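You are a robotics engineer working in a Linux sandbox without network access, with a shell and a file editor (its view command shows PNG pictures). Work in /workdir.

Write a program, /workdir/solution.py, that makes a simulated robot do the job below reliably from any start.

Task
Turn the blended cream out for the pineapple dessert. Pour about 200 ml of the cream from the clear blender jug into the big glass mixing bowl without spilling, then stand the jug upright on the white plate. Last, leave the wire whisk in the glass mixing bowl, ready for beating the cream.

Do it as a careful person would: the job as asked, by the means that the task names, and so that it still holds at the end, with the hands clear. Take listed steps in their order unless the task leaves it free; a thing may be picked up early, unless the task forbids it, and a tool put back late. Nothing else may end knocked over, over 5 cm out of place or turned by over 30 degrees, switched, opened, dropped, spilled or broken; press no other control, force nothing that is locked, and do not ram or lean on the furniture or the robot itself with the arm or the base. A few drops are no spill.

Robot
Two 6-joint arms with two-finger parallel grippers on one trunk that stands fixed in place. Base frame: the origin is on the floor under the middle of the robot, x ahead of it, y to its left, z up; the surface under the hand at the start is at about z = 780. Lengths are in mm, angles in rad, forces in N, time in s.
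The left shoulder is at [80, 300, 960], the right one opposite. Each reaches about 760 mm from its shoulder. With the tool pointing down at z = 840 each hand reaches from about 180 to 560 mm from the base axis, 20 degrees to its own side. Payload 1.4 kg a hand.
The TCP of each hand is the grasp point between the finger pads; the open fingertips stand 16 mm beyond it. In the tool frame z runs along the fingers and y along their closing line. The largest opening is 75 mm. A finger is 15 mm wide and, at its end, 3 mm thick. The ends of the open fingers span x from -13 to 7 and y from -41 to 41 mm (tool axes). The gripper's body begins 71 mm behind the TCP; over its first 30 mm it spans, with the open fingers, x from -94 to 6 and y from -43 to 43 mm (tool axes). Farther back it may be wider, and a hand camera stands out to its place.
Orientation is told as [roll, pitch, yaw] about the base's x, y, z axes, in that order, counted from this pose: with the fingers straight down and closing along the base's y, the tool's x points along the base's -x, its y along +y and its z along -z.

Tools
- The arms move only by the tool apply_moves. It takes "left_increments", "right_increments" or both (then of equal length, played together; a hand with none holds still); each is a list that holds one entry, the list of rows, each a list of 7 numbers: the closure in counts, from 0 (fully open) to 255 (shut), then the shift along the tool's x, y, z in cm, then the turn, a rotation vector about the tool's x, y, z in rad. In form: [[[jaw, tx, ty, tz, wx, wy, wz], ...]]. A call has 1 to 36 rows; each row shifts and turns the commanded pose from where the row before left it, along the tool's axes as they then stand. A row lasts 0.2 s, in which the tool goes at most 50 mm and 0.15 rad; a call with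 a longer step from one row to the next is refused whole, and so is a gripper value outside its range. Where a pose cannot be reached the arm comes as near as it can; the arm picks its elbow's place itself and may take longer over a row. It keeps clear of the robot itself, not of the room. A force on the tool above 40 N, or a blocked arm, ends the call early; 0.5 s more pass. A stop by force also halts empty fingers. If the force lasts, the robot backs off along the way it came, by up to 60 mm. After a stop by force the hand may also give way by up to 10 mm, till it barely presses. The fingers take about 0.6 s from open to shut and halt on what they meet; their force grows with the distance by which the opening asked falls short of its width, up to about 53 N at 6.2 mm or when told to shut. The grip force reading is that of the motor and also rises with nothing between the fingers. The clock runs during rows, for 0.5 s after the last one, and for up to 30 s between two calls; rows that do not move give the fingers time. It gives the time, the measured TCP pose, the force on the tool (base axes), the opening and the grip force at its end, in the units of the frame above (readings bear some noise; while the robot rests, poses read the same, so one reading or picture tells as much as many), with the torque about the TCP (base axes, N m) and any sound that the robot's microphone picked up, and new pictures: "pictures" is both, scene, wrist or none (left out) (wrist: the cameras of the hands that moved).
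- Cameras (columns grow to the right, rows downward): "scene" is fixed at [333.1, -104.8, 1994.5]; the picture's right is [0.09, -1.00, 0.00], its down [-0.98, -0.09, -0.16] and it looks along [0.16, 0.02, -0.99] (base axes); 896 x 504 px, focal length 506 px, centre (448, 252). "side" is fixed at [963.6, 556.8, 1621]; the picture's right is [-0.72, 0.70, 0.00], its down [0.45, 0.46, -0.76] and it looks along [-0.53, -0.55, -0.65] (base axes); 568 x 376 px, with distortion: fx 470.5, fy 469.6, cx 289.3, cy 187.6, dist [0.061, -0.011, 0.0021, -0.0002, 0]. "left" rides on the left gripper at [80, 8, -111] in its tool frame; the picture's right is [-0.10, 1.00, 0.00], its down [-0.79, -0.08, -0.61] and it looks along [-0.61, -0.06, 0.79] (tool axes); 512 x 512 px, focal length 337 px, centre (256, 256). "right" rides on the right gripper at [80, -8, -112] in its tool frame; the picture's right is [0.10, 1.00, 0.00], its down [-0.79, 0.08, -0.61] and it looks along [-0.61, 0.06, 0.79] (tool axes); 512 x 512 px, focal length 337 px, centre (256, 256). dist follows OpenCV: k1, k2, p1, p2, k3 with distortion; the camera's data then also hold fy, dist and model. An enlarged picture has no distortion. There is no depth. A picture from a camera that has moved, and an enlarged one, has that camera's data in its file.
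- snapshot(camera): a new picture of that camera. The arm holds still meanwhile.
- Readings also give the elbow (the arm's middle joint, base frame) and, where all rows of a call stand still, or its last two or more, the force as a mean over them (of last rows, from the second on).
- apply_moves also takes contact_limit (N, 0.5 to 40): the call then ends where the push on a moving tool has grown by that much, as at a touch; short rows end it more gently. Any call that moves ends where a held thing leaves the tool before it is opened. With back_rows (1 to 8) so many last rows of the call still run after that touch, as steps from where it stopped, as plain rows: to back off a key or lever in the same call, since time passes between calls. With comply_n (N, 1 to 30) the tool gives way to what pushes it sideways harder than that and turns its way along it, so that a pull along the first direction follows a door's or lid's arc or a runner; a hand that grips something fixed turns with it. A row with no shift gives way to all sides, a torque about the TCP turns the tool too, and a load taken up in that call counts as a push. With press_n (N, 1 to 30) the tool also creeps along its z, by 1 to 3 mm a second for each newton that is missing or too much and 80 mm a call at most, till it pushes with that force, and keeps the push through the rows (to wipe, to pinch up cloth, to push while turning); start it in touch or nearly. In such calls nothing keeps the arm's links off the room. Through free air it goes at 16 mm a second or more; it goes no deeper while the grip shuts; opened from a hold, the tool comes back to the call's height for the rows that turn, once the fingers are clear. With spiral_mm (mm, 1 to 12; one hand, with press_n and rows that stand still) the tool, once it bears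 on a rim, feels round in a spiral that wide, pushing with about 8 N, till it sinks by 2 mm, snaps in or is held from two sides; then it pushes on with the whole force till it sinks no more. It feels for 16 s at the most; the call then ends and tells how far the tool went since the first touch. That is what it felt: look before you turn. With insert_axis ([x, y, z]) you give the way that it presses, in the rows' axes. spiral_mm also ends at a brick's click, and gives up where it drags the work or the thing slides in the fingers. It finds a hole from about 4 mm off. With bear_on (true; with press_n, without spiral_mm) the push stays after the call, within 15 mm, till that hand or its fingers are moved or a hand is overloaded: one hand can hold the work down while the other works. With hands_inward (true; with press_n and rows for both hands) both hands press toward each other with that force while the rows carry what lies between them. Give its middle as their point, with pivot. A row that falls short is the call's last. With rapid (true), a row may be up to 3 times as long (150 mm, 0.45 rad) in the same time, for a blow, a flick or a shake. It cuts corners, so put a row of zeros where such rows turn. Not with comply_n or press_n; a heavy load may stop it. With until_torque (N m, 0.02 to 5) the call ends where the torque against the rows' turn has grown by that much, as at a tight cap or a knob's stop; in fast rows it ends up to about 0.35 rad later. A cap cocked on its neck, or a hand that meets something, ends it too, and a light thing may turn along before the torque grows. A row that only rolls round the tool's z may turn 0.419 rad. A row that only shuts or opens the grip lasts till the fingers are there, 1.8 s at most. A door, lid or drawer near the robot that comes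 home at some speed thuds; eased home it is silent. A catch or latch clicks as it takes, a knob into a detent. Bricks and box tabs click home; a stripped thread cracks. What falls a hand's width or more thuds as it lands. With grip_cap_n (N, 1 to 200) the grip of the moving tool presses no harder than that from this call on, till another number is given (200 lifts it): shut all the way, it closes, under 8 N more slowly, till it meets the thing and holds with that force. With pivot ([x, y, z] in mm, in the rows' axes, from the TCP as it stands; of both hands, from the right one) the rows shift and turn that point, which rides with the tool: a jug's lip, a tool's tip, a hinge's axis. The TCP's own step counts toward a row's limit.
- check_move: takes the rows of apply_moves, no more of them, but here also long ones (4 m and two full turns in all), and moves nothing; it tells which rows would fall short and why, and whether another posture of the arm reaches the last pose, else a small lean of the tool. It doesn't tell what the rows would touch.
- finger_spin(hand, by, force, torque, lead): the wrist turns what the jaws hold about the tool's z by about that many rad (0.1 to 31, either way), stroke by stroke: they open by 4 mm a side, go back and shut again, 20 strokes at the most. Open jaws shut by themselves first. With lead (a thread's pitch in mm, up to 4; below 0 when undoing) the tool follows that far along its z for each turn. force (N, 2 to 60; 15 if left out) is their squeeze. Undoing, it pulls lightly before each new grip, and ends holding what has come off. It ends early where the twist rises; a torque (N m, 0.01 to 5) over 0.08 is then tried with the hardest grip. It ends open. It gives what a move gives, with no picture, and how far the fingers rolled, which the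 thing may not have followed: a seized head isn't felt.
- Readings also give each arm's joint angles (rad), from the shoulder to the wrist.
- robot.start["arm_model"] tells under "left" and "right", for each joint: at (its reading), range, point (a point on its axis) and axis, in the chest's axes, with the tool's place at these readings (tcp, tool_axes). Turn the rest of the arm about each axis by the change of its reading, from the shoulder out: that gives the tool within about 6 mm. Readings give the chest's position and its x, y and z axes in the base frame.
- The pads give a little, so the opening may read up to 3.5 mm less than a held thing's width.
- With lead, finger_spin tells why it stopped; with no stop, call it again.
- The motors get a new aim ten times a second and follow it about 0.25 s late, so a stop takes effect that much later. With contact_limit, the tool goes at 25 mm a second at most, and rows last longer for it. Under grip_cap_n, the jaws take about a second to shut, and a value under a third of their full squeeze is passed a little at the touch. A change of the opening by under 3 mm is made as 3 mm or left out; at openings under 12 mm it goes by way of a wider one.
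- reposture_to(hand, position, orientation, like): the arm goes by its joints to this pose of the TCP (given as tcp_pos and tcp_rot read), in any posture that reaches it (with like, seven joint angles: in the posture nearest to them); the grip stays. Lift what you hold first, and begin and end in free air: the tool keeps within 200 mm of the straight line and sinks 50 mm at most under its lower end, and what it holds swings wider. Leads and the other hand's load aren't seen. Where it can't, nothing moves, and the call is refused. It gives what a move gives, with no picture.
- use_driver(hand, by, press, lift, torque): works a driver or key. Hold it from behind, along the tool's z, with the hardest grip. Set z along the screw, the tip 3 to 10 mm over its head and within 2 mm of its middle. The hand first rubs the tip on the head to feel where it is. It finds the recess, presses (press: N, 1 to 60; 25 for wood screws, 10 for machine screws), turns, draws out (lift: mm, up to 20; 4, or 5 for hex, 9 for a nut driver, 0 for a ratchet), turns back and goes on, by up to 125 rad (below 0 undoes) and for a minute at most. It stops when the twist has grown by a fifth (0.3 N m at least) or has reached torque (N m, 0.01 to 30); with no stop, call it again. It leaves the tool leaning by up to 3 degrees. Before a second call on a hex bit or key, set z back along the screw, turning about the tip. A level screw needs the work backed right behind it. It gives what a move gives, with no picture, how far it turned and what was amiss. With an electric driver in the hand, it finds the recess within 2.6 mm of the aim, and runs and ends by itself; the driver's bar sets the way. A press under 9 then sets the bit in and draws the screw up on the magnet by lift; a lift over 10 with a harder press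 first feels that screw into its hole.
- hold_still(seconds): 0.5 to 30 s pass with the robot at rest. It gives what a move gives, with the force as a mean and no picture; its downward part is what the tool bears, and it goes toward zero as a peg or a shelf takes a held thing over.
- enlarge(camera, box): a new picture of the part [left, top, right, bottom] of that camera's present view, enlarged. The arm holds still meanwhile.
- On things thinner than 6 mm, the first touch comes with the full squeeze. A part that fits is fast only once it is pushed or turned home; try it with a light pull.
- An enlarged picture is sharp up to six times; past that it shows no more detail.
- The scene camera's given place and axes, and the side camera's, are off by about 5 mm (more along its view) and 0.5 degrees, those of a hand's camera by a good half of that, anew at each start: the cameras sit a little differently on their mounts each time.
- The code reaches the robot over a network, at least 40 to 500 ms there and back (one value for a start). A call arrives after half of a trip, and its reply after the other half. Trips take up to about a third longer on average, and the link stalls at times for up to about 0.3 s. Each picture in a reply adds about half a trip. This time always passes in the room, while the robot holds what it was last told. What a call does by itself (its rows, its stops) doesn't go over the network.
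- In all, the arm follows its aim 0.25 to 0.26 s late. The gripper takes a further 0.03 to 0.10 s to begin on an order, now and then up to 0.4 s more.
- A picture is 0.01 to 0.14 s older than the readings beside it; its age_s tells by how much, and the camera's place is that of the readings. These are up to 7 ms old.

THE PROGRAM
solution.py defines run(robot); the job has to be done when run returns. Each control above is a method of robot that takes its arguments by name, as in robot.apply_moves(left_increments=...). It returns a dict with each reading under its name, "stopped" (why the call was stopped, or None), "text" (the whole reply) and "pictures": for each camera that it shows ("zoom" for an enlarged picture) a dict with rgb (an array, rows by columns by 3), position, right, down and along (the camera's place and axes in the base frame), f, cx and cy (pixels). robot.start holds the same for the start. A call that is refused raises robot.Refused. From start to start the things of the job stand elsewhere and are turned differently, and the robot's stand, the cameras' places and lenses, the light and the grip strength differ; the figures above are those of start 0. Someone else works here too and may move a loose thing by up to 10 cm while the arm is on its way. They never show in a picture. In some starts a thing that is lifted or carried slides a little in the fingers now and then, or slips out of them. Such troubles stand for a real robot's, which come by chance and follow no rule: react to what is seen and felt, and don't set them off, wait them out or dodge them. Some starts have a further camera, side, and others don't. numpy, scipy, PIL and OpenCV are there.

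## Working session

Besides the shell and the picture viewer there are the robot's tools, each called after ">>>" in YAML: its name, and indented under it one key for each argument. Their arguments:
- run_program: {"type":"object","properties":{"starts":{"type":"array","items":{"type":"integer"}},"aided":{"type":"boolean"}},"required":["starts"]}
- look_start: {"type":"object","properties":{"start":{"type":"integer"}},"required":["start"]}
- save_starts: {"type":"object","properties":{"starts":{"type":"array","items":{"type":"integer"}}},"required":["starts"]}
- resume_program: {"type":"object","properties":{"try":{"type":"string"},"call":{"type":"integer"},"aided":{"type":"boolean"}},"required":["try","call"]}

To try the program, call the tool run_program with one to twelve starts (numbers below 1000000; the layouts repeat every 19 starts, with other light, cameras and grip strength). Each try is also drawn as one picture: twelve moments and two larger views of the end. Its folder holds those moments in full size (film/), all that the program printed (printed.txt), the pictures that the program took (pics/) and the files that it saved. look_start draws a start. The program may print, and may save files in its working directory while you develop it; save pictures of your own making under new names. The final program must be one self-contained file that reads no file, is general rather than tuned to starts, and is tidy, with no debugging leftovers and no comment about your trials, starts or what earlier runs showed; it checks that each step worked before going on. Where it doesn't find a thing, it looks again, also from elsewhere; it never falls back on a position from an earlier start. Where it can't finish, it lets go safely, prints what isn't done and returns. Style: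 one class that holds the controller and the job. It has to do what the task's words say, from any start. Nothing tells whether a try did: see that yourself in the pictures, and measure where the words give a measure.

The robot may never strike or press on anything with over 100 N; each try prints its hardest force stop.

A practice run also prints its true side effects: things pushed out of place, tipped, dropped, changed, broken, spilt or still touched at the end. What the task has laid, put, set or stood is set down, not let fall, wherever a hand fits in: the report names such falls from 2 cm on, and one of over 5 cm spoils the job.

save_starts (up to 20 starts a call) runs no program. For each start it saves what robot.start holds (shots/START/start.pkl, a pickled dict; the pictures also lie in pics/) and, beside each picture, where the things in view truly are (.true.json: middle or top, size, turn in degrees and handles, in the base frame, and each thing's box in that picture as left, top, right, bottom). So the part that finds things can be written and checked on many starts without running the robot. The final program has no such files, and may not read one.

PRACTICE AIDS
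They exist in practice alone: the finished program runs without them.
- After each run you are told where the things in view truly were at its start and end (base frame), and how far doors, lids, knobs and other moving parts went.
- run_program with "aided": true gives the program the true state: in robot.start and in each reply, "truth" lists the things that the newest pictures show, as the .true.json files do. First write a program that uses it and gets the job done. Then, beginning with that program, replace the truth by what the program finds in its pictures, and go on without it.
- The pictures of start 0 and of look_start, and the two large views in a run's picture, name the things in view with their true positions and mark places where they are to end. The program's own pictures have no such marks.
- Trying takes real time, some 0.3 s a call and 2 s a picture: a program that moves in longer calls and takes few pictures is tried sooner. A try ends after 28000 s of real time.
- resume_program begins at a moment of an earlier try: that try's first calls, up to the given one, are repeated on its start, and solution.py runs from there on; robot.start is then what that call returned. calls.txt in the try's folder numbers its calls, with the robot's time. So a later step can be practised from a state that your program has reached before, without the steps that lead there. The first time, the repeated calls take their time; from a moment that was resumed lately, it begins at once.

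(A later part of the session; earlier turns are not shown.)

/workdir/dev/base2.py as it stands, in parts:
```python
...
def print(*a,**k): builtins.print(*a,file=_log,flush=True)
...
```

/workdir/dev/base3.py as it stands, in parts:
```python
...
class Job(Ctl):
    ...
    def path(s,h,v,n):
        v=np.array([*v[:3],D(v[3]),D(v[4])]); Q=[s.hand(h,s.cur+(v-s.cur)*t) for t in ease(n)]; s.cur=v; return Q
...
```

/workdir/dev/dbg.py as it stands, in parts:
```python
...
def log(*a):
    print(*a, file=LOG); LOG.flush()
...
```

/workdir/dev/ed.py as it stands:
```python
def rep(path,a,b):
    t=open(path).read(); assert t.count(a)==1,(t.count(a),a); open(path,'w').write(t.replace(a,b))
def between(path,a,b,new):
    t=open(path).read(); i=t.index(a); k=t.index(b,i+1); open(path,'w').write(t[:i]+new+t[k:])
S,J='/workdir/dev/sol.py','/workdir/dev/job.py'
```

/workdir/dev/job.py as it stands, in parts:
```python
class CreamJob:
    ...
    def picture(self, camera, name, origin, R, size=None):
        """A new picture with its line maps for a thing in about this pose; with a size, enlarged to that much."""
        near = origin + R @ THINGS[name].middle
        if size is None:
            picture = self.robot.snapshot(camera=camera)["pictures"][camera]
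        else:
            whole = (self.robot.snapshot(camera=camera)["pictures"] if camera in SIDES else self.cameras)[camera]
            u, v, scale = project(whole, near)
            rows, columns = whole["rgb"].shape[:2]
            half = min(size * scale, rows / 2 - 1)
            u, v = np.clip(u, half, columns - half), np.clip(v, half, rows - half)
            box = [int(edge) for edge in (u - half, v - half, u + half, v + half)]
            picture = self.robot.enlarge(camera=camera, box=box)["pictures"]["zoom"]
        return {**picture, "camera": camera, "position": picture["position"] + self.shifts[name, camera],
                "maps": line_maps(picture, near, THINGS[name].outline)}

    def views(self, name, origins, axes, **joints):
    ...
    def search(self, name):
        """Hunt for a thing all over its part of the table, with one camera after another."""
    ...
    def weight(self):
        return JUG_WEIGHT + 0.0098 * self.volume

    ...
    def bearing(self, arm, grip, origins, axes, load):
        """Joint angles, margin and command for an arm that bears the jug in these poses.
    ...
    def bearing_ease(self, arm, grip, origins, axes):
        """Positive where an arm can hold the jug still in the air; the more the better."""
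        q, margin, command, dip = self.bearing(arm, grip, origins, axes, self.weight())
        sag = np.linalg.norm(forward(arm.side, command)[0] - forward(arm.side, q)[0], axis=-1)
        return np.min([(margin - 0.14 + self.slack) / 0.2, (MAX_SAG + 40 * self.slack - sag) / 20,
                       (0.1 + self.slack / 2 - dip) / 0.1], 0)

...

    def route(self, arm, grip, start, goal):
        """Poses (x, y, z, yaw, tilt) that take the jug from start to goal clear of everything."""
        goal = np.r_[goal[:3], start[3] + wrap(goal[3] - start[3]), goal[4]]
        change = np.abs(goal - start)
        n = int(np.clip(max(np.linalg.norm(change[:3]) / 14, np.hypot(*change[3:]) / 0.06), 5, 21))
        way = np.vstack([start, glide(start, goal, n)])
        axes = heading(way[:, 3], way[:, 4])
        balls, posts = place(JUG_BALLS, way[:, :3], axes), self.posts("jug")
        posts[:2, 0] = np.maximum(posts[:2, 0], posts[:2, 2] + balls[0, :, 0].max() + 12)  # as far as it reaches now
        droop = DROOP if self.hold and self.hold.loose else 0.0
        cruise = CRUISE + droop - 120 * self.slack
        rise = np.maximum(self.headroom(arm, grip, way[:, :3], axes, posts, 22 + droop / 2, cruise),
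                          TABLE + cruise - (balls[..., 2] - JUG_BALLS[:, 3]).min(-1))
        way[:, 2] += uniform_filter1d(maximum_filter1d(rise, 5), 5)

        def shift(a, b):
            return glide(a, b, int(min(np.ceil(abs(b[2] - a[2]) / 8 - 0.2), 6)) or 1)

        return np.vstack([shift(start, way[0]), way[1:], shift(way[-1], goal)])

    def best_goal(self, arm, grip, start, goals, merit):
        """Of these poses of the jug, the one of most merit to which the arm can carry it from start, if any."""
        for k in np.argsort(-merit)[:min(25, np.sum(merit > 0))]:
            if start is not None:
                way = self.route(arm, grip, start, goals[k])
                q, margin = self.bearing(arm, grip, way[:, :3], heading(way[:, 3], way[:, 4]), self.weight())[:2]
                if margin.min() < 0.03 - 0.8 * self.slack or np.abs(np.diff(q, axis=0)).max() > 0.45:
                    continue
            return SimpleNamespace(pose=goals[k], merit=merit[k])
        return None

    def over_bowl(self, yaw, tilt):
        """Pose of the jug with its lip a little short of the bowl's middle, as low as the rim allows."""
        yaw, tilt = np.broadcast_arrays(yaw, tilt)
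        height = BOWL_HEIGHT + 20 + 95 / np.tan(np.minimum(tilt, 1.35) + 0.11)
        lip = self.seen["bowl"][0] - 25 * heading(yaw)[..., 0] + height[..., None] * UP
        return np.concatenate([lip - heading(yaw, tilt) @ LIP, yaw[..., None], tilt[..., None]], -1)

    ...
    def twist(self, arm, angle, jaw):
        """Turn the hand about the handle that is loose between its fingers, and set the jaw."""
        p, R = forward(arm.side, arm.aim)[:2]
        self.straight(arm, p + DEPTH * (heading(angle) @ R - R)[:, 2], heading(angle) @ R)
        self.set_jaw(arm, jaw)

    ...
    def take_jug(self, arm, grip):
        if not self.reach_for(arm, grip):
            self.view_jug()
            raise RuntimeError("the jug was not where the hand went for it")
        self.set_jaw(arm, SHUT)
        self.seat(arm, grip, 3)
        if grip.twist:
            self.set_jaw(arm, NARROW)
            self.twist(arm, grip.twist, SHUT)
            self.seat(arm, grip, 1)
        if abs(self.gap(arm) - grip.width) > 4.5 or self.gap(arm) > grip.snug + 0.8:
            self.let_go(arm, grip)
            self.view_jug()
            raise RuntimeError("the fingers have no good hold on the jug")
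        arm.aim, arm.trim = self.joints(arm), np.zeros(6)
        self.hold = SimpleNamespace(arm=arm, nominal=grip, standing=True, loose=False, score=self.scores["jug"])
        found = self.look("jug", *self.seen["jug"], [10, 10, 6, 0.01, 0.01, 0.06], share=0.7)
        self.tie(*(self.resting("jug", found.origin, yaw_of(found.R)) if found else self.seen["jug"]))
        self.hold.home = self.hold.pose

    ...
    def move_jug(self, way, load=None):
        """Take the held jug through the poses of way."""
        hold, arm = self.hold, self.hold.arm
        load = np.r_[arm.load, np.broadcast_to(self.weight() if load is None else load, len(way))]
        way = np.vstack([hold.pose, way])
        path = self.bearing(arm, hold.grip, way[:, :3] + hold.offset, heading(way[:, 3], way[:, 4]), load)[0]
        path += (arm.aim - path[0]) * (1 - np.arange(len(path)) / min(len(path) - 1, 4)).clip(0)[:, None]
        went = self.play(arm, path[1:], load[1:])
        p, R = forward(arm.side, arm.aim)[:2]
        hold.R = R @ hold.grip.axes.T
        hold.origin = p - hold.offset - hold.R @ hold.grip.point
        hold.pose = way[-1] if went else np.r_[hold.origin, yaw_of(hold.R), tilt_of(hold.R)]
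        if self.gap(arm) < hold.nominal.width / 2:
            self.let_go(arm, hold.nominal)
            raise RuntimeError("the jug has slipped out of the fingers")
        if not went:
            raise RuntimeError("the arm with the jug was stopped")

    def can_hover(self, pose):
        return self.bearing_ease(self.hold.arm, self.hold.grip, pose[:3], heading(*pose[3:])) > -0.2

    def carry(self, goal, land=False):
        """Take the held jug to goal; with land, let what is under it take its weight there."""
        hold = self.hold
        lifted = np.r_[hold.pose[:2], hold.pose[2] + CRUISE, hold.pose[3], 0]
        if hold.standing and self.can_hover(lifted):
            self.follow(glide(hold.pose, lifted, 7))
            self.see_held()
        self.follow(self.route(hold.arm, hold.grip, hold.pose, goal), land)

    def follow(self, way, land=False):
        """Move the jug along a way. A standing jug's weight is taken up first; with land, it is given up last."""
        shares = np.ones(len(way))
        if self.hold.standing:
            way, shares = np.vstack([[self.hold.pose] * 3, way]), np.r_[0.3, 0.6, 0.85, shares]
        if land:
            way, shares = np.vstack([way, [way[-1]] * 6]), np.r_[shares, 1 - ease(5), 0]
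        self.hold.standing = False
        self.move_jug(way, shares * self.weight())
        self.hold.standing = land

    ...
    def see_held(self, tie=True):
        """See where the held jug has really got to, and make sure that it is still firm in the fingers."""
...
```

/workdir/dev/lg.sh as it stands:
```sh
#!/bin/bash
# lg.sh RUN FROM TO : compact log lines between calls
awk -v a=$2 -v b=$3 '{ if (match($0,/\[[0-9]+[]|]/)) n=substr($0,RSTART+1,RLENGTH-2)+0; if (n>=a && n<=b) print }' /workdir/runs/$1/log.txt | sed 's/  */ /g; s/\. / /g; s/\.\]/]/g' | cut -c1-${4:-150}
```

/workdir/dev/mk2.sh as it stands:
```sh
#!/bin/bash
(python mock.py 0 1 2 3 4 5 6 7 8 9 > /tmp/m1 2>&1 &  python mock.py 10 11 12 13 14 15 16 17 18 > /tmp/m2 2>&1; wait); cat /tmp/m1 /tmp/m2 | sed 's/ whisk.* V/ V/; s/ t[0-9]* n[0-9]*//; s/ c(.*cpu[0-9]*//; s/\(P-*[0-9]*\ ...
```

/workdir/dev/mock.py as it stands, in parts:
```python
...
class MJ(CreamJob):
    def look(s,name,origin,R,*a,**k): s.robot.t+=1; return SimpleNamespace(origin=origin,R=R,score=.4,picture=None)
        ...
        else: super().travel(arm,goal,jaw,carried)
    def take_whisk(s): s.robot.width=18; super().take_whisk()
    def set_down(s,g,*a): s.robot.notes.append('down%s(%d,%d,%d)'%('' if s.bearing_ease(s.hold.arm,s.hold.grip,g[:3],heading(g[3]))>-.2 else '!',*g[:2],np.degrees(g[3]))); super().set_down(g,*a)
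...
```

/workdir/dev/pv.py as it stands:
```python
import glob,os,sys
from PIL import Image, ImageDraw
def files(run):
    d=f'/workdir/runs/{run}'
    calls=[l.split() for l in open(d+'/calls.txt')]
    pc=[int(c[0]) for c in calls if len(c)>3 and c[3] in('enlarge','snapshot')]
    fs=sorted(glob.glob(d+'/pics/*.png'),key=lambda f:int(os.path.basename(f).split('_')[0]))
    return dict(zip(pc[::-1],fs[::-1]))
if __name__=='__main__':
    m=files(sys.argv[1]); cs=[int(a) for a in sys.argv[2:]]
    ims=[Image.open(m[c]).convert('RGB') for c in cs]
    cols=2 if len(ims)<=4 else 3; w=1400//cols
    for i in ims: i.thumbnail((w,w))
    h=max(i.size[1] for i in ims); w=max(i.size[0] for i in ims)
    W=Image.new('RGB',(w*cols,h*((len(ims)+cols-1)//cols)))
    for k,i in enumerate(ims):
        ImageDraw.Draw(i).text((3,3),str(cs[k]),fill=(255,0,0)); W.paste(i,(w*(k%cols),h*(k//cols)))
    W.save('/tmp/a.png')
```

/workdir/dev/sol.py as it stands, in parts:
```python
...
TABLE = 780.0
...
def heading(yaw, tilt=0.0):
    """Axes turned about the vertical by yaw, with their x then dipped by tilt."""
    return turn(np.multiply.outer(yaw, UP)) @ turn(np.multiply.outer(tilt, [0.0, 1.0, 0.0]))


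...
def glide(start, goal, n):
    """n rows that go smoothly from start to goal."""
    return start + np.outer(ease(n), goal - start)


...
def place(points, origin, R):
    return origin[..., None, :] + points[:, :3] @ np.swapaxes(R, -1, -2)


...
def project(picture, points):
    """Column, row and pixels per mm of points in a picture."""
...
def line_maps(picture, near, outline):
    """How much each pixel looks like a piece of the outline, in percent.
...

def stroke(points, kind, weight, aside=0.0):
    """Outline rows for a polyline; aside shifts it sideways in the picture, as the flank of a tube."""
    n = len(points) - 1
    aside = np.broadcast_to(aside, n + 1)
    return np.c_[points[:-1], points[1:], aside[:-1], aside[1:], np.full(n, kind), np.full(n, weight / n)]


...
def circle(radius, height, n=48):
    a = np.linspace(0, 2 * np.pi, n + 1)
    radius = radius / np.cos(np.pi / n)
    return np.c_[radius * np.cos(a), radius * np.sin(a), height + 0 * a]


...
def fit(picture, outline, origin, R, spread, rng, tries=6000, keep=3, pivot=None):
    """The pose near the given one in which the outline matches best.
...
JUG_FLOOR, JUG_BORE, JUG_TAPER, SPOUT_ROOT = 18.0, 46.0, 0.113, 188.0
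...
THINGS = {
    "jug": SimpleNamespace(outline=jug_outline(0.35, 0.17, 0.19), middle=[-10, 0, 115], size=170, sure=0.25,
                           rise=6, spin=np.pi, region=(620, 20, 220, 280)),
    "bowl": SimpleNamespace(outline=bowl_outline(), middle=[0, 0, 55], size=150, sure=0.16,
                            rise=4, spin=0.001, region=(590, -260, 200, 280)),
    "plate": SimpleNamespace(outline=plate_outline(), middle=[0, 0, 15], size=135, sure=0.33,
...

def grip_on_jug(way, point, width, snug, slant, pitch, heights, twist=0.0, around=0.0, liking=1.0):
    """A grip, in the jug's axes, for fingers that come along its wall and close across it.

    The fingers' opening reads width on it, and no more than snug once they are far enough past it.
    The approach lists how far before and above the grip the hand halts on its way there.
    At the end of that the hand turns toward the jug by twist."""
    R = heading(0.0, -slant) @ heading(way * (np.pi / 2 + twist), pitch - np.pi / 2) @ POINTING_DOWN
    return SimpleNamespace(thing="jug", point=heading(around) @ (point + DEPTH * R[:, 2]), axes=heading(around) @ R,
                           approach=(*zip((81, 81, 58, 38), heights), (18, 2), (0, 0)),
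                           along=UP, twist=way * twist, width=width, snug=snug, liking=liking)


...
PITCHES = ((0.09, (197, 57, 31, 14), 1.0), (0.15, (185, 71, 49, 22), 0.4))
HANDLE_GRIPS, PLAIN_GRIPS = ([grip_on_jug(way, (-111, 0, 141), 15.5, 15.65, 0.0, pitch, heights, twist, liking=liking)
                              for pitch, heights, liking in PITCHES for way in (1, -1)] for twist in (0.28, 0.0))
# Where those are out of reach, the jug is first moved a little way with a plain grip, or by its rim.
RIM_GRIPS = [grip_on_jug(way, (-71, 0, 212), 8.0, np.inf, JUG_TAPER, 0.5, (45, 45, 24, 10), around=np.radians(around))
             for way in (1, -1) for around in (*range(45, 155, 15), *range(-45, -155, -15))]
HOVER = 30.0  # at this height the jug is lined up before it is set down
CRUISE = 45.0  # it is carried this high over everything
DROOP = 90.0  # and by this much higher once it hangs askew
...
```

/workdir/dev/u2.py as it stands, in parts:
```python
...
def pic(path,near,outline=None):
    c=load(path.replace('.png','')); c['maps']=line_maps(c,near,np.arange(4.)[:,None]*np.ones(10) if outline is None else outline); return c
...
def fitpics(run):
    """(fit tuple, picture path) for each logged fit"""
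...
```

View /workdir/runs/072_start4001/film.png

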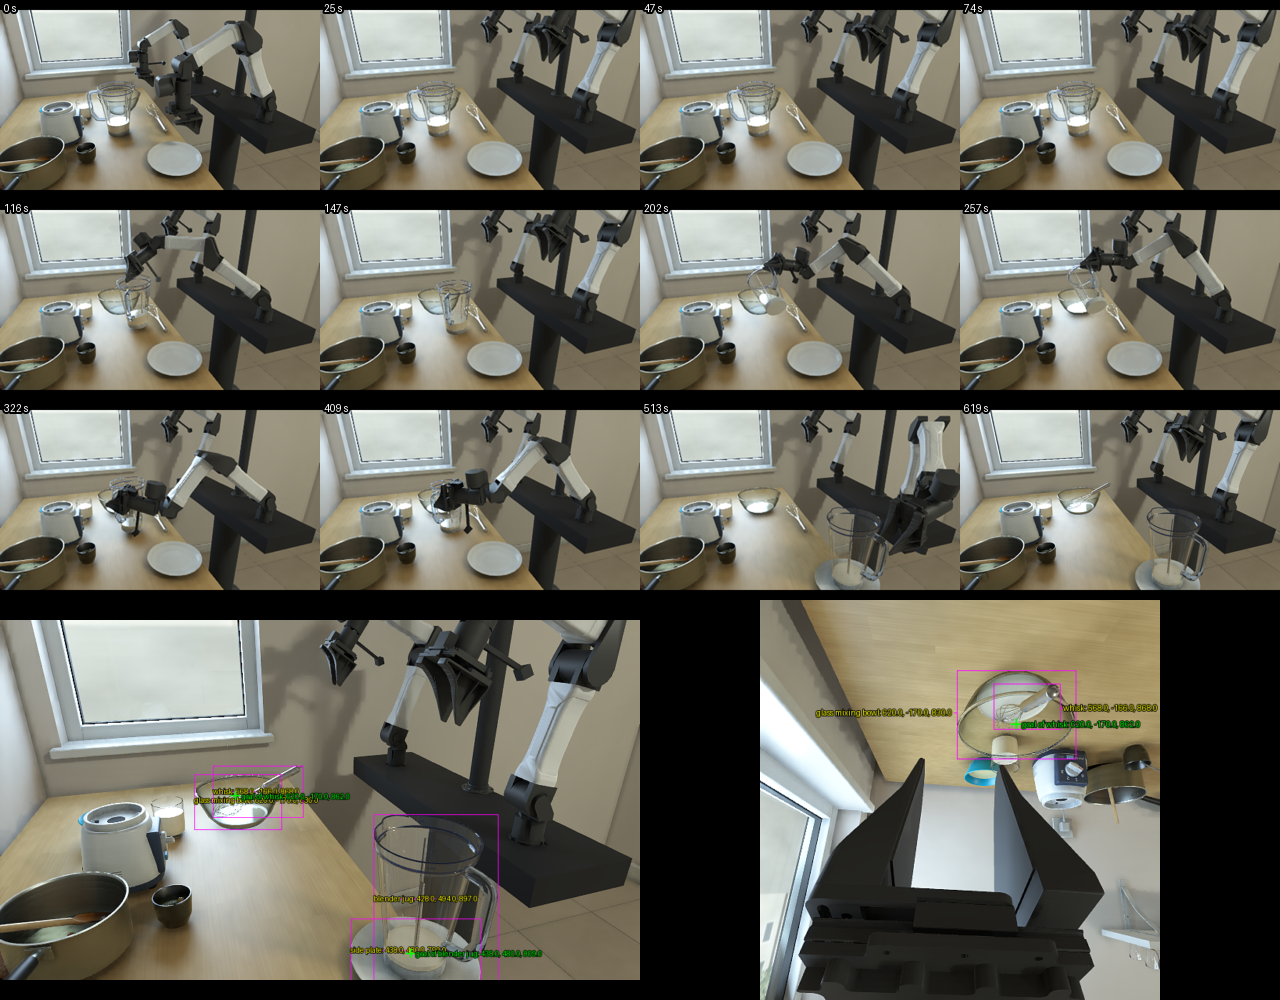

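```bash
cd /workdir/dev; ./lg.sh 072_start4001 133 142 140 | grep -v "measure_c\|scan"; echo ...; ./lg.sh 072_start4001 181 206 140 | grep -v "scan\|fetch_jug\|place_jug\|set_down"
```

```text
 [133] left at [ 604 19 1080] err [ 1 -4 0] [-0.5 -0.5 -0.3] lag 61 gap 15.8 F [4.7, -5.7, -6.0]
 [135] fit jug scene (568 86 887 y-80.6 t59.4 s-1.9) 0.297 d [ 6 -2 -13] [-0.4 2.1 -1.9]
 gauge -> 69.33
CHECKPOINT pour_cream call 135
[135|296s] place_jug
 [136] fit plate side (490 344 780 y1.5 t-0.1 s-0.1) 0.761 d [-0 0 0] [-0.1 -0.1 0.1]
 [136|296s] fetch_jug plate_goal
 [136|296s] no_plan there is no place to pass the jug on
 no_plan -> there is no place to pass the jug on
 !! RAISED there is no place to pass the jug on
[136|296s] place_jug
 [137] fit plate side (490 344 780 y2.8 t-0.1 s0.0) 0.757 d [ 0 0 -0] [ 0 -0.1 1.3]
 [137|296s] fetch_jug plate_goal
 [137|296s] set_down [600 75 810 y-130.0 t-0.0]
 [137|296s] carry [600 75 810 y-130.0 t-0.0]
 [138] left at [690 154 984] err [-1 1 10] [-0.4 -0.8 0.7] lag 49 gap 15.8 F [-7.1, -0.1, -4.7]
 [139] fit jug side (607 70 810 y-128.4 t-3.1 s-1.0) 0.436 d [-1 9 -0] [-0.9 -3.2 1.7]
 [140] left at [679 154 973] err [ 3 1 -8] [-0.8 1.1 0.5] lag 66 gap 15.8 F [7.1, -0.8, -8.3]
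 [141] fit jug side (597 77 796 y-128.5 t-1.7 s-1.6) 0.467 d [ 0 -3 -14] [-1.6 -1.7 -0.2]
 !! RAISED the jug has slid or swung round in the fingers
[141|308s] place_jug
 [142] fit plate scene (490 344 780 y2.5 t0.2 s-0.3) 0.688 d [-0 -0 -0] [-0.3 0.2 -0.3]
 [142|308s] fetch_jug plate_goal
 [142|308s] right_jug
 [142|308s] tie_hanging
 [142|308s] see_swung
...
 [181] left at [686 128 923] err [ 2 0 -13] [-0.9 1.7 -0.1] lag 9 gap 29.5 F [5.2, 0.1, -1.4]
 [182] left at [684 124 923] err [ -1 -4 -13] [-1.7 2.3 -1.2] lag 9 gap 14.8 F [4.4, 0.2, 0.5]
 [183] fit jug side (605 48 779 y-131.9 t0.2 s-0.3) 0.460 d [-2 7 -1] [-0.3 0.2 2.4]
 [183|424s] carry [490 344 817 y-105.0 t-0.0]
 !! call 184 stopped: stopped in row 10 (left hand): the arm was blocked; the commanded pose is now the measured one
 [184] left at [678 129 924] err [ 0 -0 0] [-0 -0 0] lag 63 gap 14.8 F [1.4, 0.6, -3.7]
 !! RAISED the arm with the jug was stopped
 [185] fit plate side (490 344 780 y3.5 t-0.1 s-0.0) 0.657 d [-0 0 0] [-0 -0.1 1 ]
 [185|428s] carry [490 344 817 y-105.0 t-0.0]
 [186] left at [524 442 970] err [-1 -6 10] [-0.5 0.7 -1.1] lag 33 gap 16.6 F [-0.1, -0.5, 2.0]
 [187] fit jug scene (513 331 783 y-108.1 t-0.6 s2.9) 0.361 d [ 7 26 -34] [ 2.9 -0.7 -3.1]
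 [188] left at [504 449 974] err [ -4 -9 -20] [-1.4 4.3 -0.5] lag 61 gap 16.6 F [1.4, -0.3, -9.1]
 [189] fit jug scene (480 339 786 y-106.5 t-0.9 s-2.0) 0.374 d [ 8 -8 -31] [-2 -0.9 1.7]
 [190] left at [ 511 460 1013] err [ -2 -3 -15] [0 3.8 0.3] lag 58 gap 16.6 F [0.1, 0.0, -6.7]
 [191] fit jug scene (497 356 819 y-105.6 t1.5 s0.1) 0.395 d [-14 3 2] [0 1.5 0.9]
 [192] left at [ 507 456 1010] err [ -1 3 -14] [0.9 3.8 0.7] lag 55 gap 16.6 F [3.6, 2.9, -4.9]
 [193] fit jug scene (493 355 818 y-105.1 t0.9 s0.1) 0.386 d [-12 -0 1] [0.1 0.9 0.5]
 [194] left at [ 504 446 1008] err [ -1 1 -14] [1.1 3.9 0.4] lag 55 gap 16.6 F [3.4, 3.9, -5.8]
 [195] fit plate side (464 364 736 y2.2 t-0.2 s-0.2) 0.560 d [-25 21 -44] [-0.2 -0.2 -1.3]
 !! RAISED the plate has been moved
 [196] fit plate side (464 364 736 y2.0 t-0.2 s-0.3) 0.580 d [ -0 0 -44] [-0.3 -0.2 -0.2]
 [196|446s] carry [464 364 817 y-105.0 t-0.0]
 [197] left at [ 476 464 1018] err [-2 -1 -4] [1.3 3.3 0.9] lag 40 gap 16.6 F [0.7, -0.9, -3.1]
 [198] fit jug scene (470 358 820 y-103.9 t1.9 s0.5) 0.388 d [4 8 3] [0.5 1.9 1.1]
 [199] left at [ 471 473 1007] err [-4 -1 -7] [1.3 3.5 0.9] lag 42 gap 16.6 F [-2.2, -2.2, -4.4]
 [200] fit jug scene (464 364 814 y-104.3 t-0.3 s0.3) 0.385 d [-0 -0 -3] [ 0.3 -0.3 -0.4]
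 [201] fit plate side (444 380 773 y-0.5 t0.2 s-0.0) 0.218 d [-19 17 -7] [-0 0.2 -2.5]
 [202] fit plate side (429 395 740 y0.0 t-0.4 s-0.5) 0.531 d [-35 32 -40] [-0.5 -0.4 0 ]
 [203] fit plate side (428 396 735 y0.0 t-0.5 s-0.6) 0.574 d [ -1 1 -45] [-0.6 -0.5 0 ]
 !! RAISED the plate has been moved
 [204] fit plate side (428 396 735 y0.3 t-0.5 s-0.3) 0.568 d [ 0 0 -45] [-0.3 -0.5 0.3]
 [204|454s] carry [428 396 817 y-80.0 t-0.0]
 [205] left at [ 391 508 1018] err [-2 -3 1] [ 0.8 3.2 -0 ] lag 45 gap 16.6 F [-0.5, -0.5, -1.8]
 [206] fit jug scene (423 410 818 y-81.0 t2.1 s-0.4) 0.459 d [-14 -3 1] [-0.4 2.1 -1 ]
```

```bash
cd /workdir/dev; ./lg.sh 072_start4001 207 237 120 | grep -v "scan\|fetch_jug\|place_jug\|set_down"; python pv.py 072_start4001 185 187 189 195 203 227
```

```text
 [207] left at [ 393 501 1013] err [-3 -1 -0] [1 3.5 0.4] lag 47 gap 16.6 F [-0.8, 1.0, -2.4]
 [208] fit jug scene (427 400 816 y-80.4 t0.4 s-0.5) 0.460 d [-4 -0 -1] [-0.5 0.4 0.6]
 [209] fit plate side (406 428 780 y1.3 t-0.0 s-0.0) 0.193 d [-22 32 0] [-0 -0 1]
 [210] fit plate side (383 441 737 y-0.0 t-0.7 s-0.9) 0.545 d [-45 44 -43] [-0.9 -0.7 -0 ]
 [211] fit plate side (383 441 735 y-0.0 t-0.5 s-0.4) 0.588 d [ -0 0 -45] [-0.4 -0.5 0 ]
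 !! RAISED the plate has been moved
 [212] fit plate side (383 441 735 y1.7 t-0.5 s-0.5) 0.594 d [ -0 0 -45] [-0.4 -0.5 1.7]
 [212|464s] carry [383 441 817 y-80.0 t-0.0]
 [213] left at [ 346 542 1015] err [-3 -1 2] [0.2 3.3 0.8] lag 34 gap 16.6 F [1.0, -0.1, -1.7]
 [214] fit jug scene (389 434 824 y-78.7 t-1.9 s0.5) 0.416 d [7 5 7] [ 0.6 -1.9 1.3]
 [215] left at [ 343 544 1013] err [-2 -1 2] [0.4 3.3 0.5] lag 33 gap 16.6 F [3.0, 1.1, -6.0]
 [216] fit jug scene (383 442 817 y-79.0 t0.3 s0.2) 0.427 d [-2 1 0] [ 0.2 0.3 -0.3]
 [217] fit plate side (346 479 779 y1.6 t0.2 s-0.1) 0.167 d [-35 40 -1] [-0.1 0.2 -0.1]
 [218] fit plate scene (370 434 785 y1.9 t-0.0 s0.1) 0.059 d [-13 -6 5] [ 0.1 -0 0.3]
 [219] fit plate side (321 493 742 y-0.0 t-0.3 s-0.3) 0.551 d [-62 52 -38] [-0.3 -0.3 -0 ]
 [220] fit plate side (320 494 736 y-0.0 t-0.7 s-0.0) 0.567 d [ -1 1 -44] [-0 -0.7 -0 ]
 !! RAISED the plate has been moved
 [221] fit plate side (320 494 738 y1.5 t-0.7 s0.1) 0.594 d [ 0 -1 -42] [ 0.1 -0.7 1.6]
 [221|475s] carry [320 494 817 y-65.0 t-0.0]
 [222] left at [ 252 590 1018] err [-3 -1 9] [0.1 3.2 0.5] lag 23 gap 16.6 F [0.0, -0.2, -2.1]
 [223] fit jug scene (317 496 821 y-66.3 t-0.1 s0.2) 0.407 d [-3 -2 4] [ 0.2 -0.1 -1.3]
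 [224] fit plate side (329 491 780 y2.8 t0.1 s0.1) 0.040 d [ 9 -3 -0] [0.1 0.1 1.3]
 [225] fit plate scene (310 473 785 y2.0 t-0.2 s0.1) 0.047 d [-10 -21 5] [ 0.1 -0.2 0.5]
 [226] fit plate side (434 478 779 y0.0 t-0.1 s0.1) 0.496 d [114 -16 -1] [ 0.1 -0.1 0 ]
 [227] fit plate side (434 478 778 y0.0 t-0.3 s0.1) 0.495 d [-0 -0 -2] [ 0.1 -0.3 0 ]
 !! RAISED the plate has been moved
 [228] fit plate side (434 477 780 y1.4 t-0.1 s-0.1) 0.501 d [-0 -0 -0] [-0.1 -0.1 1.4]
 [228|484s] carry [434 477 817 y-80.0 t-0.0]
 [229] left at [ 396 578 1009] err [-3 -1 4] [0.8 3.3 0.6] lag 39 gap 16.6 F [0.9, 0.5, -2.5]
 [230] fit jug scene (437 480 807 y-79.6 t1.5 s0.7) 0.444 d [ -2 4 -10] [0.7 1.5 0.4]
 [231] left at [ 394 578 1005] err [-4 -2 -8] [0.5 3.8 0.3] lag 49 gap 16.6 F [1.5, -0.8, -7.9]
 [232] fit jug scene (432 472 805 y-79.7 t-0.2 s-0.5) 0.442 d [ 5 -3 -12] [-0.5 -0.2 -0.1]
 [233] left at [ 395 582 1015] err [ -3 -2 -10] [0.4 4 0.6] lag 51 gap 16.6 F [1.6, -0.9, -8.9]
 [234] fit jug scene (435 478 815 y-79.8 t-0.1 s-0.2) 0.440 d [-0 1 -2] [-0.2 -0.1 -0.2]
 [235] fit plate side (434 478 774 y0.9 t-0.5 s-0.3) 0.495 d [ 0 0 -6] [-0.3 -0.5 -0.5]
 [236] left at [389 583 985] err [-7 0 -9] [0.3 4.7 0.9] lag 12 gap 16.6 F [0.4, 0.5, -0.7]
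 [237] fit jug scene (429 479 787 y-78.5 t0.0 s-0.4) 0.422 d [-2 -4 3] [-0.4 0 1.3]
 [237|504s] let_go left HANDLE_GRIPS0
```

View /tmp/a.png

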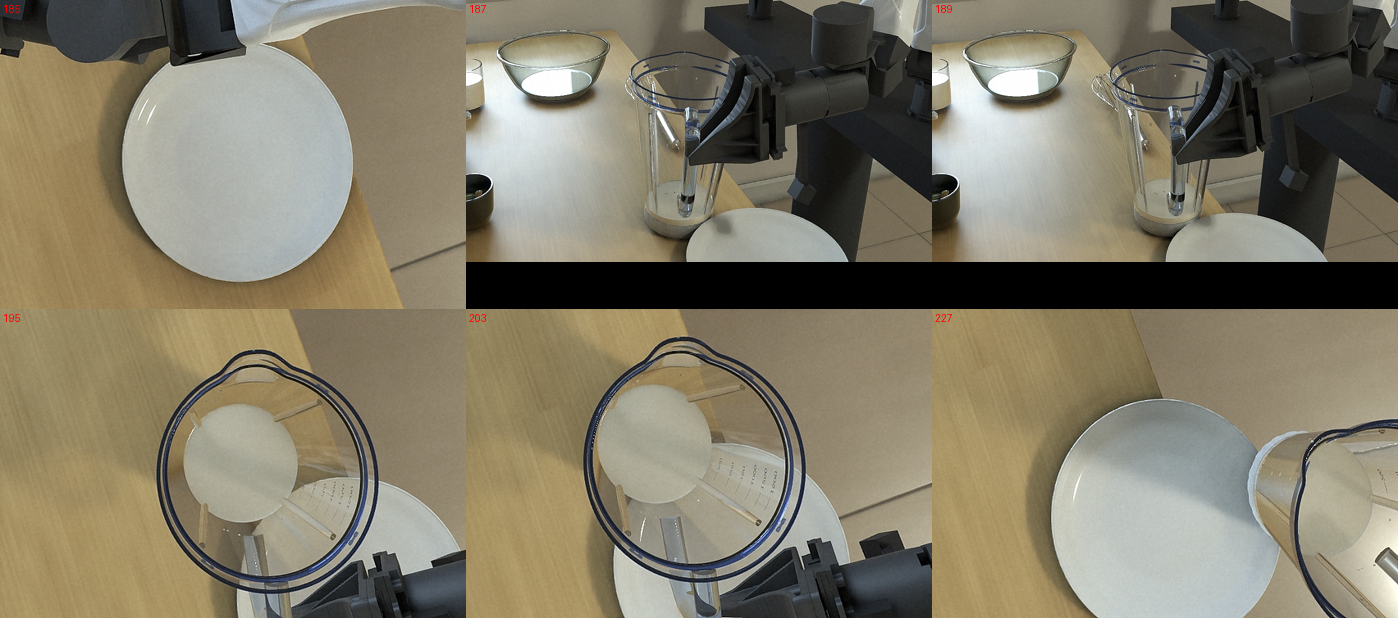

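```bash
cd /workdir/dev; cp sol.py sol_072.py; cp job.py job_072.py; python - <<'E'
import glob,re,numpy as np
L=[]
for d in sorted(glob.glob('/workdir/runs/0[67][0-9]*')):
    try: f=open(d+'/log.txt')
    except: continue
    for l in f:
        if 'stopped:' in l: break
        m=re.search(r' at .*err \[(.*?)\].*lag (\d+) gap',l)
        if m and int(m.group(2))>=68: L.append((int(m.group(2)),int(float(m.group(1).split()[2]))))
print(sorted(L))
E
grep -h -B2 "was blocked" ../runs/0[67]*/log.txt | grep -v "^--" | sed 's/  */ /g' | grep -v "set_down\|fetch" | cut -c1-100
```

```text
[(68, -20), (68, -13), (68, -7), (68, -5), (69, -11), (69, -10), (69, -10), (69, -9), (69, -8), (69, -1), (70, -10), (70, -6), (70, -4), (71, -13), (71, -12), (71, -7), (71, -4), (71, -2), (72, -20), (72, -11), (72, -11), (72, -9), (72, -1), (73, -21), (73, -7), (73, -7), (73, -5), (73, -5), (73, 4), (74, -18), (74, -6), (75, -24), (75, -9), (75, -8), (75, -7), (75, -3), (75, -2), (76, -7), (76, -3), (76, 1), (76, 56), (77, -12), (77, -11), (77, -11), (79, -19), (80, -19), (84, -22), (87, -32)]
 [146|330s] carry [515 319 817 y115.0 t0.0]
 !! call 147 stopped: stopped in row 10 (left hand): the arm was blocked; the commanded pose is now 
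 [49] left at [636. -64. 965.] err [-0. -4. 0.] [ 0.3 -0.4 -0.4] lag 63 gap 15.0 F [5.9, -5.4, -8.3]
 [50] fit jug scene (618 51 793 y100.0 t-1.6 s0.9) 0.375 d [ 2. 7. -17.] [ 0.9 -1.6 -0. ]
 !! call 51 stopped: stopped in row 5 (left hand): the arm was blocked; the commanded pose is now th
 [58|118s] carry [403 -49 899 y-25.0 t57.3]
 !! call 59 stopped: stopped in row 9 (right hand): the arm was blocked; the commanded pose is now t
 [99|227s] carry [700 50 780 y-13.4 t0.0]
 !! call 100 stopped: stopped in row 8 (right hand): the arm was blocked; the commanded pose is now 
 [183|424s] carry [490 344 817 y-105.0 t-0.0]
 !! call 184 stopped: stopped in row 10 (left hand): the arm was blocked; the commanded pose is now 
 [171|368s] carry [553 300 817 y45.0 t0.0]
 !! call 172 stopped: stopped in row 10 (left hand): the arm was blocked; the commanded pose is now 
```

```bash
cd /workdir/dev; python - <<'E'
from ed import *
# higher carry
rep(J,'''    def route(self, arm, grip, start, goal):
        """Poses (x, y, z, yaw, tilt) that take the jug from start to goal clear of everything."""
''','''    def route(self, arm, grip, start, goal, spare=0.0):
        """Poses (x, y, z, yaw, tilt) that take the jug from start to goal clear of everything, with height to spare."""
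''')
rep(J,'cruise = CRUISE + droop - 120 * self.slack','cruise = CRUISE + max(droop, spare) - 120 * self.slack')
rep(J,'/ 8 - 0.2), 6)) or 1)','/ 8 - 0.2), 7)) or 1)')
between(J,'    def best_goal(','    def over_bowl(','''    def passable(self, arm, grip, way):
        q, margin = self.bearing(arm, grip, way[:, :3], heading(way[:, 3], way[:, 4]), self.weight())[:2]
        return margin.min() > 0.03 - 0.8 * self.slack and np.abs(np.diff(q, axis=0)).max() < 0.45

    def best_goal(self, arm, grip, start, goals, merit):
        """Of these poses of the jug, the one of most merit to which the arm can carry it from start, if any."""
        for k in np.argsort(-merit)[:min(25, np.sum(merit > 0))]:
            if start is None or self.passable(arm, grip, self.route(arm, grip, start, goals[k])):
                return SimpleNamespace(pose=goals[k], merit=merit[k])
        return None

''')
between(J,'    def can_hover(','    def follow(','''    def can_hover(self, pose):
        hold = self.hold
        return self.bearing_ease(hold.arm, hold.grip, pose[:3], heading(*pose[3:])) > 0.3 * hold.stops - 0.2

    def carry(self, goal, land=False):
        """Take the held jug to goal; with land, let what is under it take its weight there."""
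        hold = self.hold
        lifted, above = (np.r_[hold.pose[:2], hold.pose[2] + rise, hold.pose[3], 0] for rise in (40, 68))
        if hold.pose[2] < TABLE + 25 and not hold.loose and self.can_hover(lifted):
            # On the way down the joints' friction helps to bear the jug, so the arm can halt for a look.
            self.follow(np.vstack([glide(hold.pose, above, 9), glide(above, lifted, 4)]))
            self.see_held()
        for spare in hold.nominal.slide * np.linspace(1, 0, 4):
            way = self.route(hold.arm, hold.grip, hold.pose, goal, spare)
            if self.passable(hold.arm, hold.grip, way):
                break
        self.follow(way, land)

''')
rep(J,'''        if not went:
            raise RuntimeError("the arm with the jug was stopped")''','''        if not went:
            hold.stops += 1
            raise RuntimeError("the arm with the jug was stopped")''')
rep(J,'''SimpleNamespace(arm=arm, nominal=grip, standing=True, loose=False, score=self.scores["jug"])''',
'''SimpleNamespace(arm=arm, nominal=grip, standing=True, loose=False, stops=0,
                                    score=self.scores["jug"])''')
rep(S,'def grip_on_jug(way, point, width, snug, slant, pitch, heights, twist=0.0, around=0.0, liking=1.0):',
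      'def grip_on_jug(way, point, width, snug, slant, pitch, heights, twist=0.0, liking=1.0, around=0.0, slide=54.0):')
rep(S,'''    At the end of that the hand turns toward the jug by twist."""''','''    At the end of that the hand turns toward the jug by twist.
    The jug can slide down by so much before its handle catches on a finger."""''')
rep(S,'width=width, snug=snug, liking=liking)','width=width, snug=snug, slide=slide, liking=liking)')
rep(S,'heights, twist, liking=liking)','heights, twist, liking)')
rep(S,'''RIM_GRIPS = [grip_on_jug(way, (-71, 0, 212), 8.0, np.inf, JUG_TAPER, 0.5, (45, 45, 24, 10), around=np.radians(around))
             for way in (1, -1) for around in (*range(45, 155, 15), *range(-45, -155, -15))]''',
'''RIM_GRIPS = [grip_on_jug(way, (-71, 0, 212), 8.0, np.inf, JUG_TAPER, 0.5, (45, 45, 24, 10), around=around, slide=0.0)
             for way in (1, -1) for around in np.radians([*range(45, 155, 15), *range(-45, -155, -15)])]''')
rep(S,'CRUISE = 45.0  # it is carried this high over everything','CRUISE = 45.0  # it is carried at least this high over everything')
# the jug's rim is no plate
rep(J,'''        return {**picture, "camera": camera, "position": picture["position"] + self.shifts[name, camera],
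                "maps": line_maps(picture, near, THINGS[name].outline)}
''','''        picture = {**picture, "camera": camera, "position": picture["position"] + self.shifts[name, camera],
                   "maps": line_maps(picture, near, THINGS[name].outline)}
        if name == "plate":  # from above, the jug's rim looks much like it
            pose = (self.hold.origin, self.hold.R) if self.hold and self.hold.nominal.thing == "jug" else None
            blank(picture, place(circle(72, 212), *(pose or self.seen["jug"])), 20)
        return picture
''')
rep(S,'''def stroke(points''','''def blank(picture, points, width):
    """Wipe a line of this width out of a picture's line maps."""
    u, v, scale = project(picture, points)
    mask = np.zeros(picture["maps"].shape[-2:], np.uint8)
    line = np.rint(np.c_[u, v] + 1).clip(-1e4, 1e4).astype(np.int32)
    cv2.polylines(mask, [line], False, 1, int(np.clip(width * scale.mean(), 1, 100)))
    picture["maps"][..., mask > 0] = 0


def stroke(points''')
E
python - <<'E'
t=open('/workdir/dev/mock.py').read()
if 'def route' not in t:
    t=t.replace("    def take_whisk(s):","""    def route(s,arm,grip,start,goal,spare=0.):
        s.spare=spare; return super().route(arm,grip,start,goal,spare)
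    def carry(s,goal,land=False):
        super().carry(goal,land); s.robot.notes.append('s%d'%s.spare)
    def take_whisk(s):""")
    open('/workdir/dev/mock.py','w').write(t)
E
./mk2.sh | sed 's/hov[^ ]* //g; s/down\(!*\)([^)]*)/d\1/g' | cut -c1-130; cat u2.py | head -40; cat mp.py | head -30
```

```text
0  taker+ s54 P-65 d s54 V73 m0.07 sag68 dip0 
1  taker+S s54 P-70 d s54 V73 m0.02 sag65 dip0 
2  takel- d! s36 taker- s54 P60 d s54 V73 m0.07 sag67 dip0 
3  takel-0 d s54 taker- s54 P60 d s54 takel- d s54 V73 m0.09 sag64 dip0 
4  taker- s54 P50 d s54 V73 m0.08 sag65 dip0 
5  taker+ s54 P-55 d s54 takel+ d s54 V73 m0.08 sag67 dip0 
6  taker+S s54 P-75 d s54 V73 m0.09 sag67 dip0 
7  takelRIM d s0 taker- s54 P60 d s54 takel- d s54 V73 m0.09 sag68 dip0 
8  taker+S s54 P-40 d! s54 takel+ d s54 V73 m0.08 sag55 dip0 
9  taker- s54 P50 d s54 takel- d s54 V73 m0.09 sag71 dip0 
10  takel+ s54 P-90 d s54 V73 m0.08 sag64 dip0 
11  takelRIM d s0 takel+ s54 P-85 d s54 V73 m0.09 sag70 dip0 
12  taker+ s54 P-60 d s54 takel+ d s54 V73 m0.09 sag62 dip0 
13  taker- s54 P65 d s54 V73 m0.09 sag62 dip0 
14  taker-0 d! s18 taker- s54 P55 d! s54 takel- d s54 V73 m0.07 sag53 dip0 
15  taker- s54 P55 d s54 takel- d s54 V73 m0.07 sag70 dip0 
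16  takel+ d s54 taker+ s54 P-45 d s54 takel+ d s54 V73 m0.09 sag69 dip0 
17  takel+ d! s54 taker+ s54 P-65 d s54 takel+ d s54 V73 m0.09 sag66 dip0 
18  taker+ s54 P-50 d s54 takel+ d s54 V73 m0.08 sag67 dip0 
exec(open('/workdir/dev/sol.py').read())
from util import *
import glob,pickle,time,sys
np.set_printoptions(linewidth=200,suppress=True,precision=2)
NAMES=dict(jug='blender jug',bowl='glass mixing bowl',plate='side plate',whisk='whisk')
def truepose(i,name,T=None):
    t=(T or truth(i))[NAMES[name]]; y=np.radians(t['yaw'])
    if name=='jug': return np.array([*t['centre'][:2],780.])+heading(y)@[19.5,0,0],heading(y)
    if name=='whisk': return np.array([*t['centre'][:2],799.7]),heading(y,-.073)
    return np.array([*t['centre'][:2],780.]),np.eye(3)
def draw(c,o,R,M,s=1,im=None,col=(255,0,0)):
    im=cv2.resize(c['rgb'],None,fx=s,fy=s,interpolation=cv2.INTER_CUBIC) if im is None else im
    u,v,_=trace(c,M,o[None],R[None])
    for a,b in zip(u[0],v[0]):
        if abs(a)<3000 and abs(b)<3000: cv2.circle(im,(int(((a+.5)*s-.5)*16),int(((b+.5)*s-.5)*16)),16,col,-1,cv2.LINE_AA,4)
    return im
def pic(path,near,outline=None):
    c=load(path.replace('.png','')); c['maps']=line_maps(c,near,np.arange(4.)[:,None]*np.ones(10) if outline is None else outline); return c
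def fp(o, R): return '(%.0f %.0f %.0f y%.1f t%.1f s%.1f)' % (*o, np.degrees(yaw_of(R)), np.degrees(tilt_of(R)), np.degrees(np.arcsin(R[2, 1])))
rng=np.random.default_rng(0)
def runfits(run):
    """fits logged in a run, each with its picture path"""
    F=pickle.load(open(f'/workdir/runs/{run}/fits.pkl','rb')); P=[p for p in sorted(glob.glob(f'/workdir/runs/{run}/pics/*.png')) if not p.split('/')[-1].startswith('000')]
    return F,P
def fitpics(run):
    """(fit tuple, picture path) for each logged fit"""
    F,P=runfits(run); C=[json.load(open(p[:-4]+'.json')) for p in P]; out=[]; k=0
    for f in F:
        for j in range(k,len(P)):
            c=C[j]
            if np.allclose(c['position'],f[9]['position'],atol=.06 if c['f']<400 else 30) and abs(c['f']-f[9]['f'])<.1 and abs(c['cx']-f[9]['cx'])<.1 and abs(c['cy']-f[9]['cy'])<.1:
                out.append((f,P[j])); k=j+1; break
    return out
__name__='x'; exec(open('mock.py').read())
part=int(sys.argv[1]); N=int(sys.argv[2]); bad=n=0; g=np.random.default_rng(part+10)
_look=MJ.look
def look(s,name,o,R,*a,**k):
    if sys._getframe(1).f_code.co_name=='take_jug': o,R=o+np.r_[g.normal(0,8,2),0],heading(g.normal(0,.08))@R
    return _look(s,name,o,R,*a,**k)
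MJ.look=look
_np=MJ.no_plan
def no_plan(s,r): s.robot.notes.append('NP:'+r[-12:].replace(' ','_')); return _np(s,r)
MJ.no_plan=no_plan
for i in range(part,19,2):
    for _ in range(N):
        c=g.normal(0,9,2); sh={k:np.round(np.r_[c+g.normal(0,7,2),0]) for k in NAMES}
        ok,t=go(i,sh); n+=1; bad+=not ok
        if not ok or 'NP' in t or t.count('take')>3 or '!limit' in t: print(ok,i,sh['jug'][:2],t.split('}')[1][:190],flush=True)
print(bad,'of',n)
```

```bash
cd /workdir/dev; cat > t36.py <<'E'
exec(open('u2.py').read())
import os
for run in sorted(os.path.basename(d) for d in glob.glob('/workdir/runs/072*')+glob.glob('/workdir/runs/065*'))[int(sys.argv[1])::2]:
    jug=None; out=[]; FP=fitpics(run)
    for f,p in FP:
        if f[1]=='jug' and f[7]>.2 and np.linalg.norm(f[9]['position']-[500,0,900])>700: jug=f[5],f[6]
        if f[1]=='plate' and jug is not None and np.linalg.norm((jug[0]-f[2])[:2])<150 and f[4][0]<40:
            c=pic(p,f[2],THINGS['plate'].outline); c['position']=f[9]['position']
            blank(c,place(circle(72,212),*jug),20)
            r=fit(c,THINGS['plate'].outline,f[2],f[3],f[4],rng)
            out.append('%d%s:%.2f>%.2f(d%.0f z%.0f)'%(f[0],'T' if c['along'][2]<-.8 else 's',f[7],r.score,np.linalg.norm((r.origin-f[5])[:2]),r.origin[2]))
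    print(run[-4:],' '.join(out[:9]),flush=True)
E
python t36.py 0 > /tmp/a & python t36.py 1 > /tmp/b; wait; cat /tmp/a /tmp/b
```

```text
2017 193T:0.49>0.41(d1 z769) 195T:0.48>0.39(d1 z769) 209T:0.54>0.38(d1 z784) 211T:0.54>0.37(d1 z782) 240T:0.53>0.39(d0 z783)
3010 132T:0.61>0.58(d0 z771) 146T:0.59>0.54(d0 z771) 218T:0.60>0.54(d0 z771)
3012 157T:0.54>0.53(d0 z769) 159T:0.55>0.53(d0 z767) 173T:0.59>0.44(d0 z779) 202T:0.60>0.44(d0 z781)
3015 
4001 195T:0.56>0.20(d3 z766) 196T:0.58>0.24(d4 z766) 201T:0.22>0.09(d4 z787) 203T:0.57>0.19(d82 z778) 204T:0.57>0.08(d23 z770) 209T:0.19>0.07(d15 z783) 211T:0.59>0.26(d64 z775) 212T:0.59>0.10(d25 z776) 217T:0.17>0.07(d3 z781)
4003 
4005 
4007 
3007 
3011 151s:0.64>0.64(d0 z780) 165T:0.68>0.67(d0 z775) 196T:0.67>0.66(d0 z775)
3014 158T:0.69>0.61(d0 z781) 172T:0.69>0.67(d0 z780) 201T:0.69>0.67(d0 z781)
4000 
4002 
4004 
4006 
```

```bash
cd /workdir/dev; sed -i 's/\*jug),20)/*jug),28)/' t36.py; python t36.py 0 > /tmp/a & python t36.py 1 > /tmp/b; wait; cat /tmp/a /tmp/b | awk 'NF>1'
```

```text
2017 193T:0.49>0.36(d0 z769) 195T:0.48>0.35(d1 z770) 209T:0.54>0.32(d1 z779) 211T:0.54>0.31(d1 z789) 240T:0.53>0.32(d1 z780)
3010 132T:0.61>0.53(d0 z773) 146T:0.59>0.48(d0 z772) 218T:0.60>0.48(d0 z771)
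3012 157T:0.54>0.47(d0 z770) 159T:0.55>0.47(d0 z768) 173T:0.59>0.40(d0 z779) 202T:0.60>0.40(d0 z779)
4001 195T:0.56>0.18(d4 z775) 196T:0.58>0.20(d5 z776) 201T:0.22>0.06(d8 z778) 203T:0.57>0.16(d82 z779) 204T:0.57>0.04(d14 z780) 209T:0.19>0.02(d42 z780) 211T:0.59>0.26(d65 z774) 212T:0.59>0.05(d31 z781) 217T:0.17>0.03(d54 z782)
3011 151s:0.64>0.64(d0 z780) 165T:0.68>0.65(d0 z776) 196T:0.67>0.64(d0 z776)
3014 158T:0.69>0.59(d0 z781) 172T:0.69>0.66(d0 z780) 201T:0.69>0.67(d0 z780)
```

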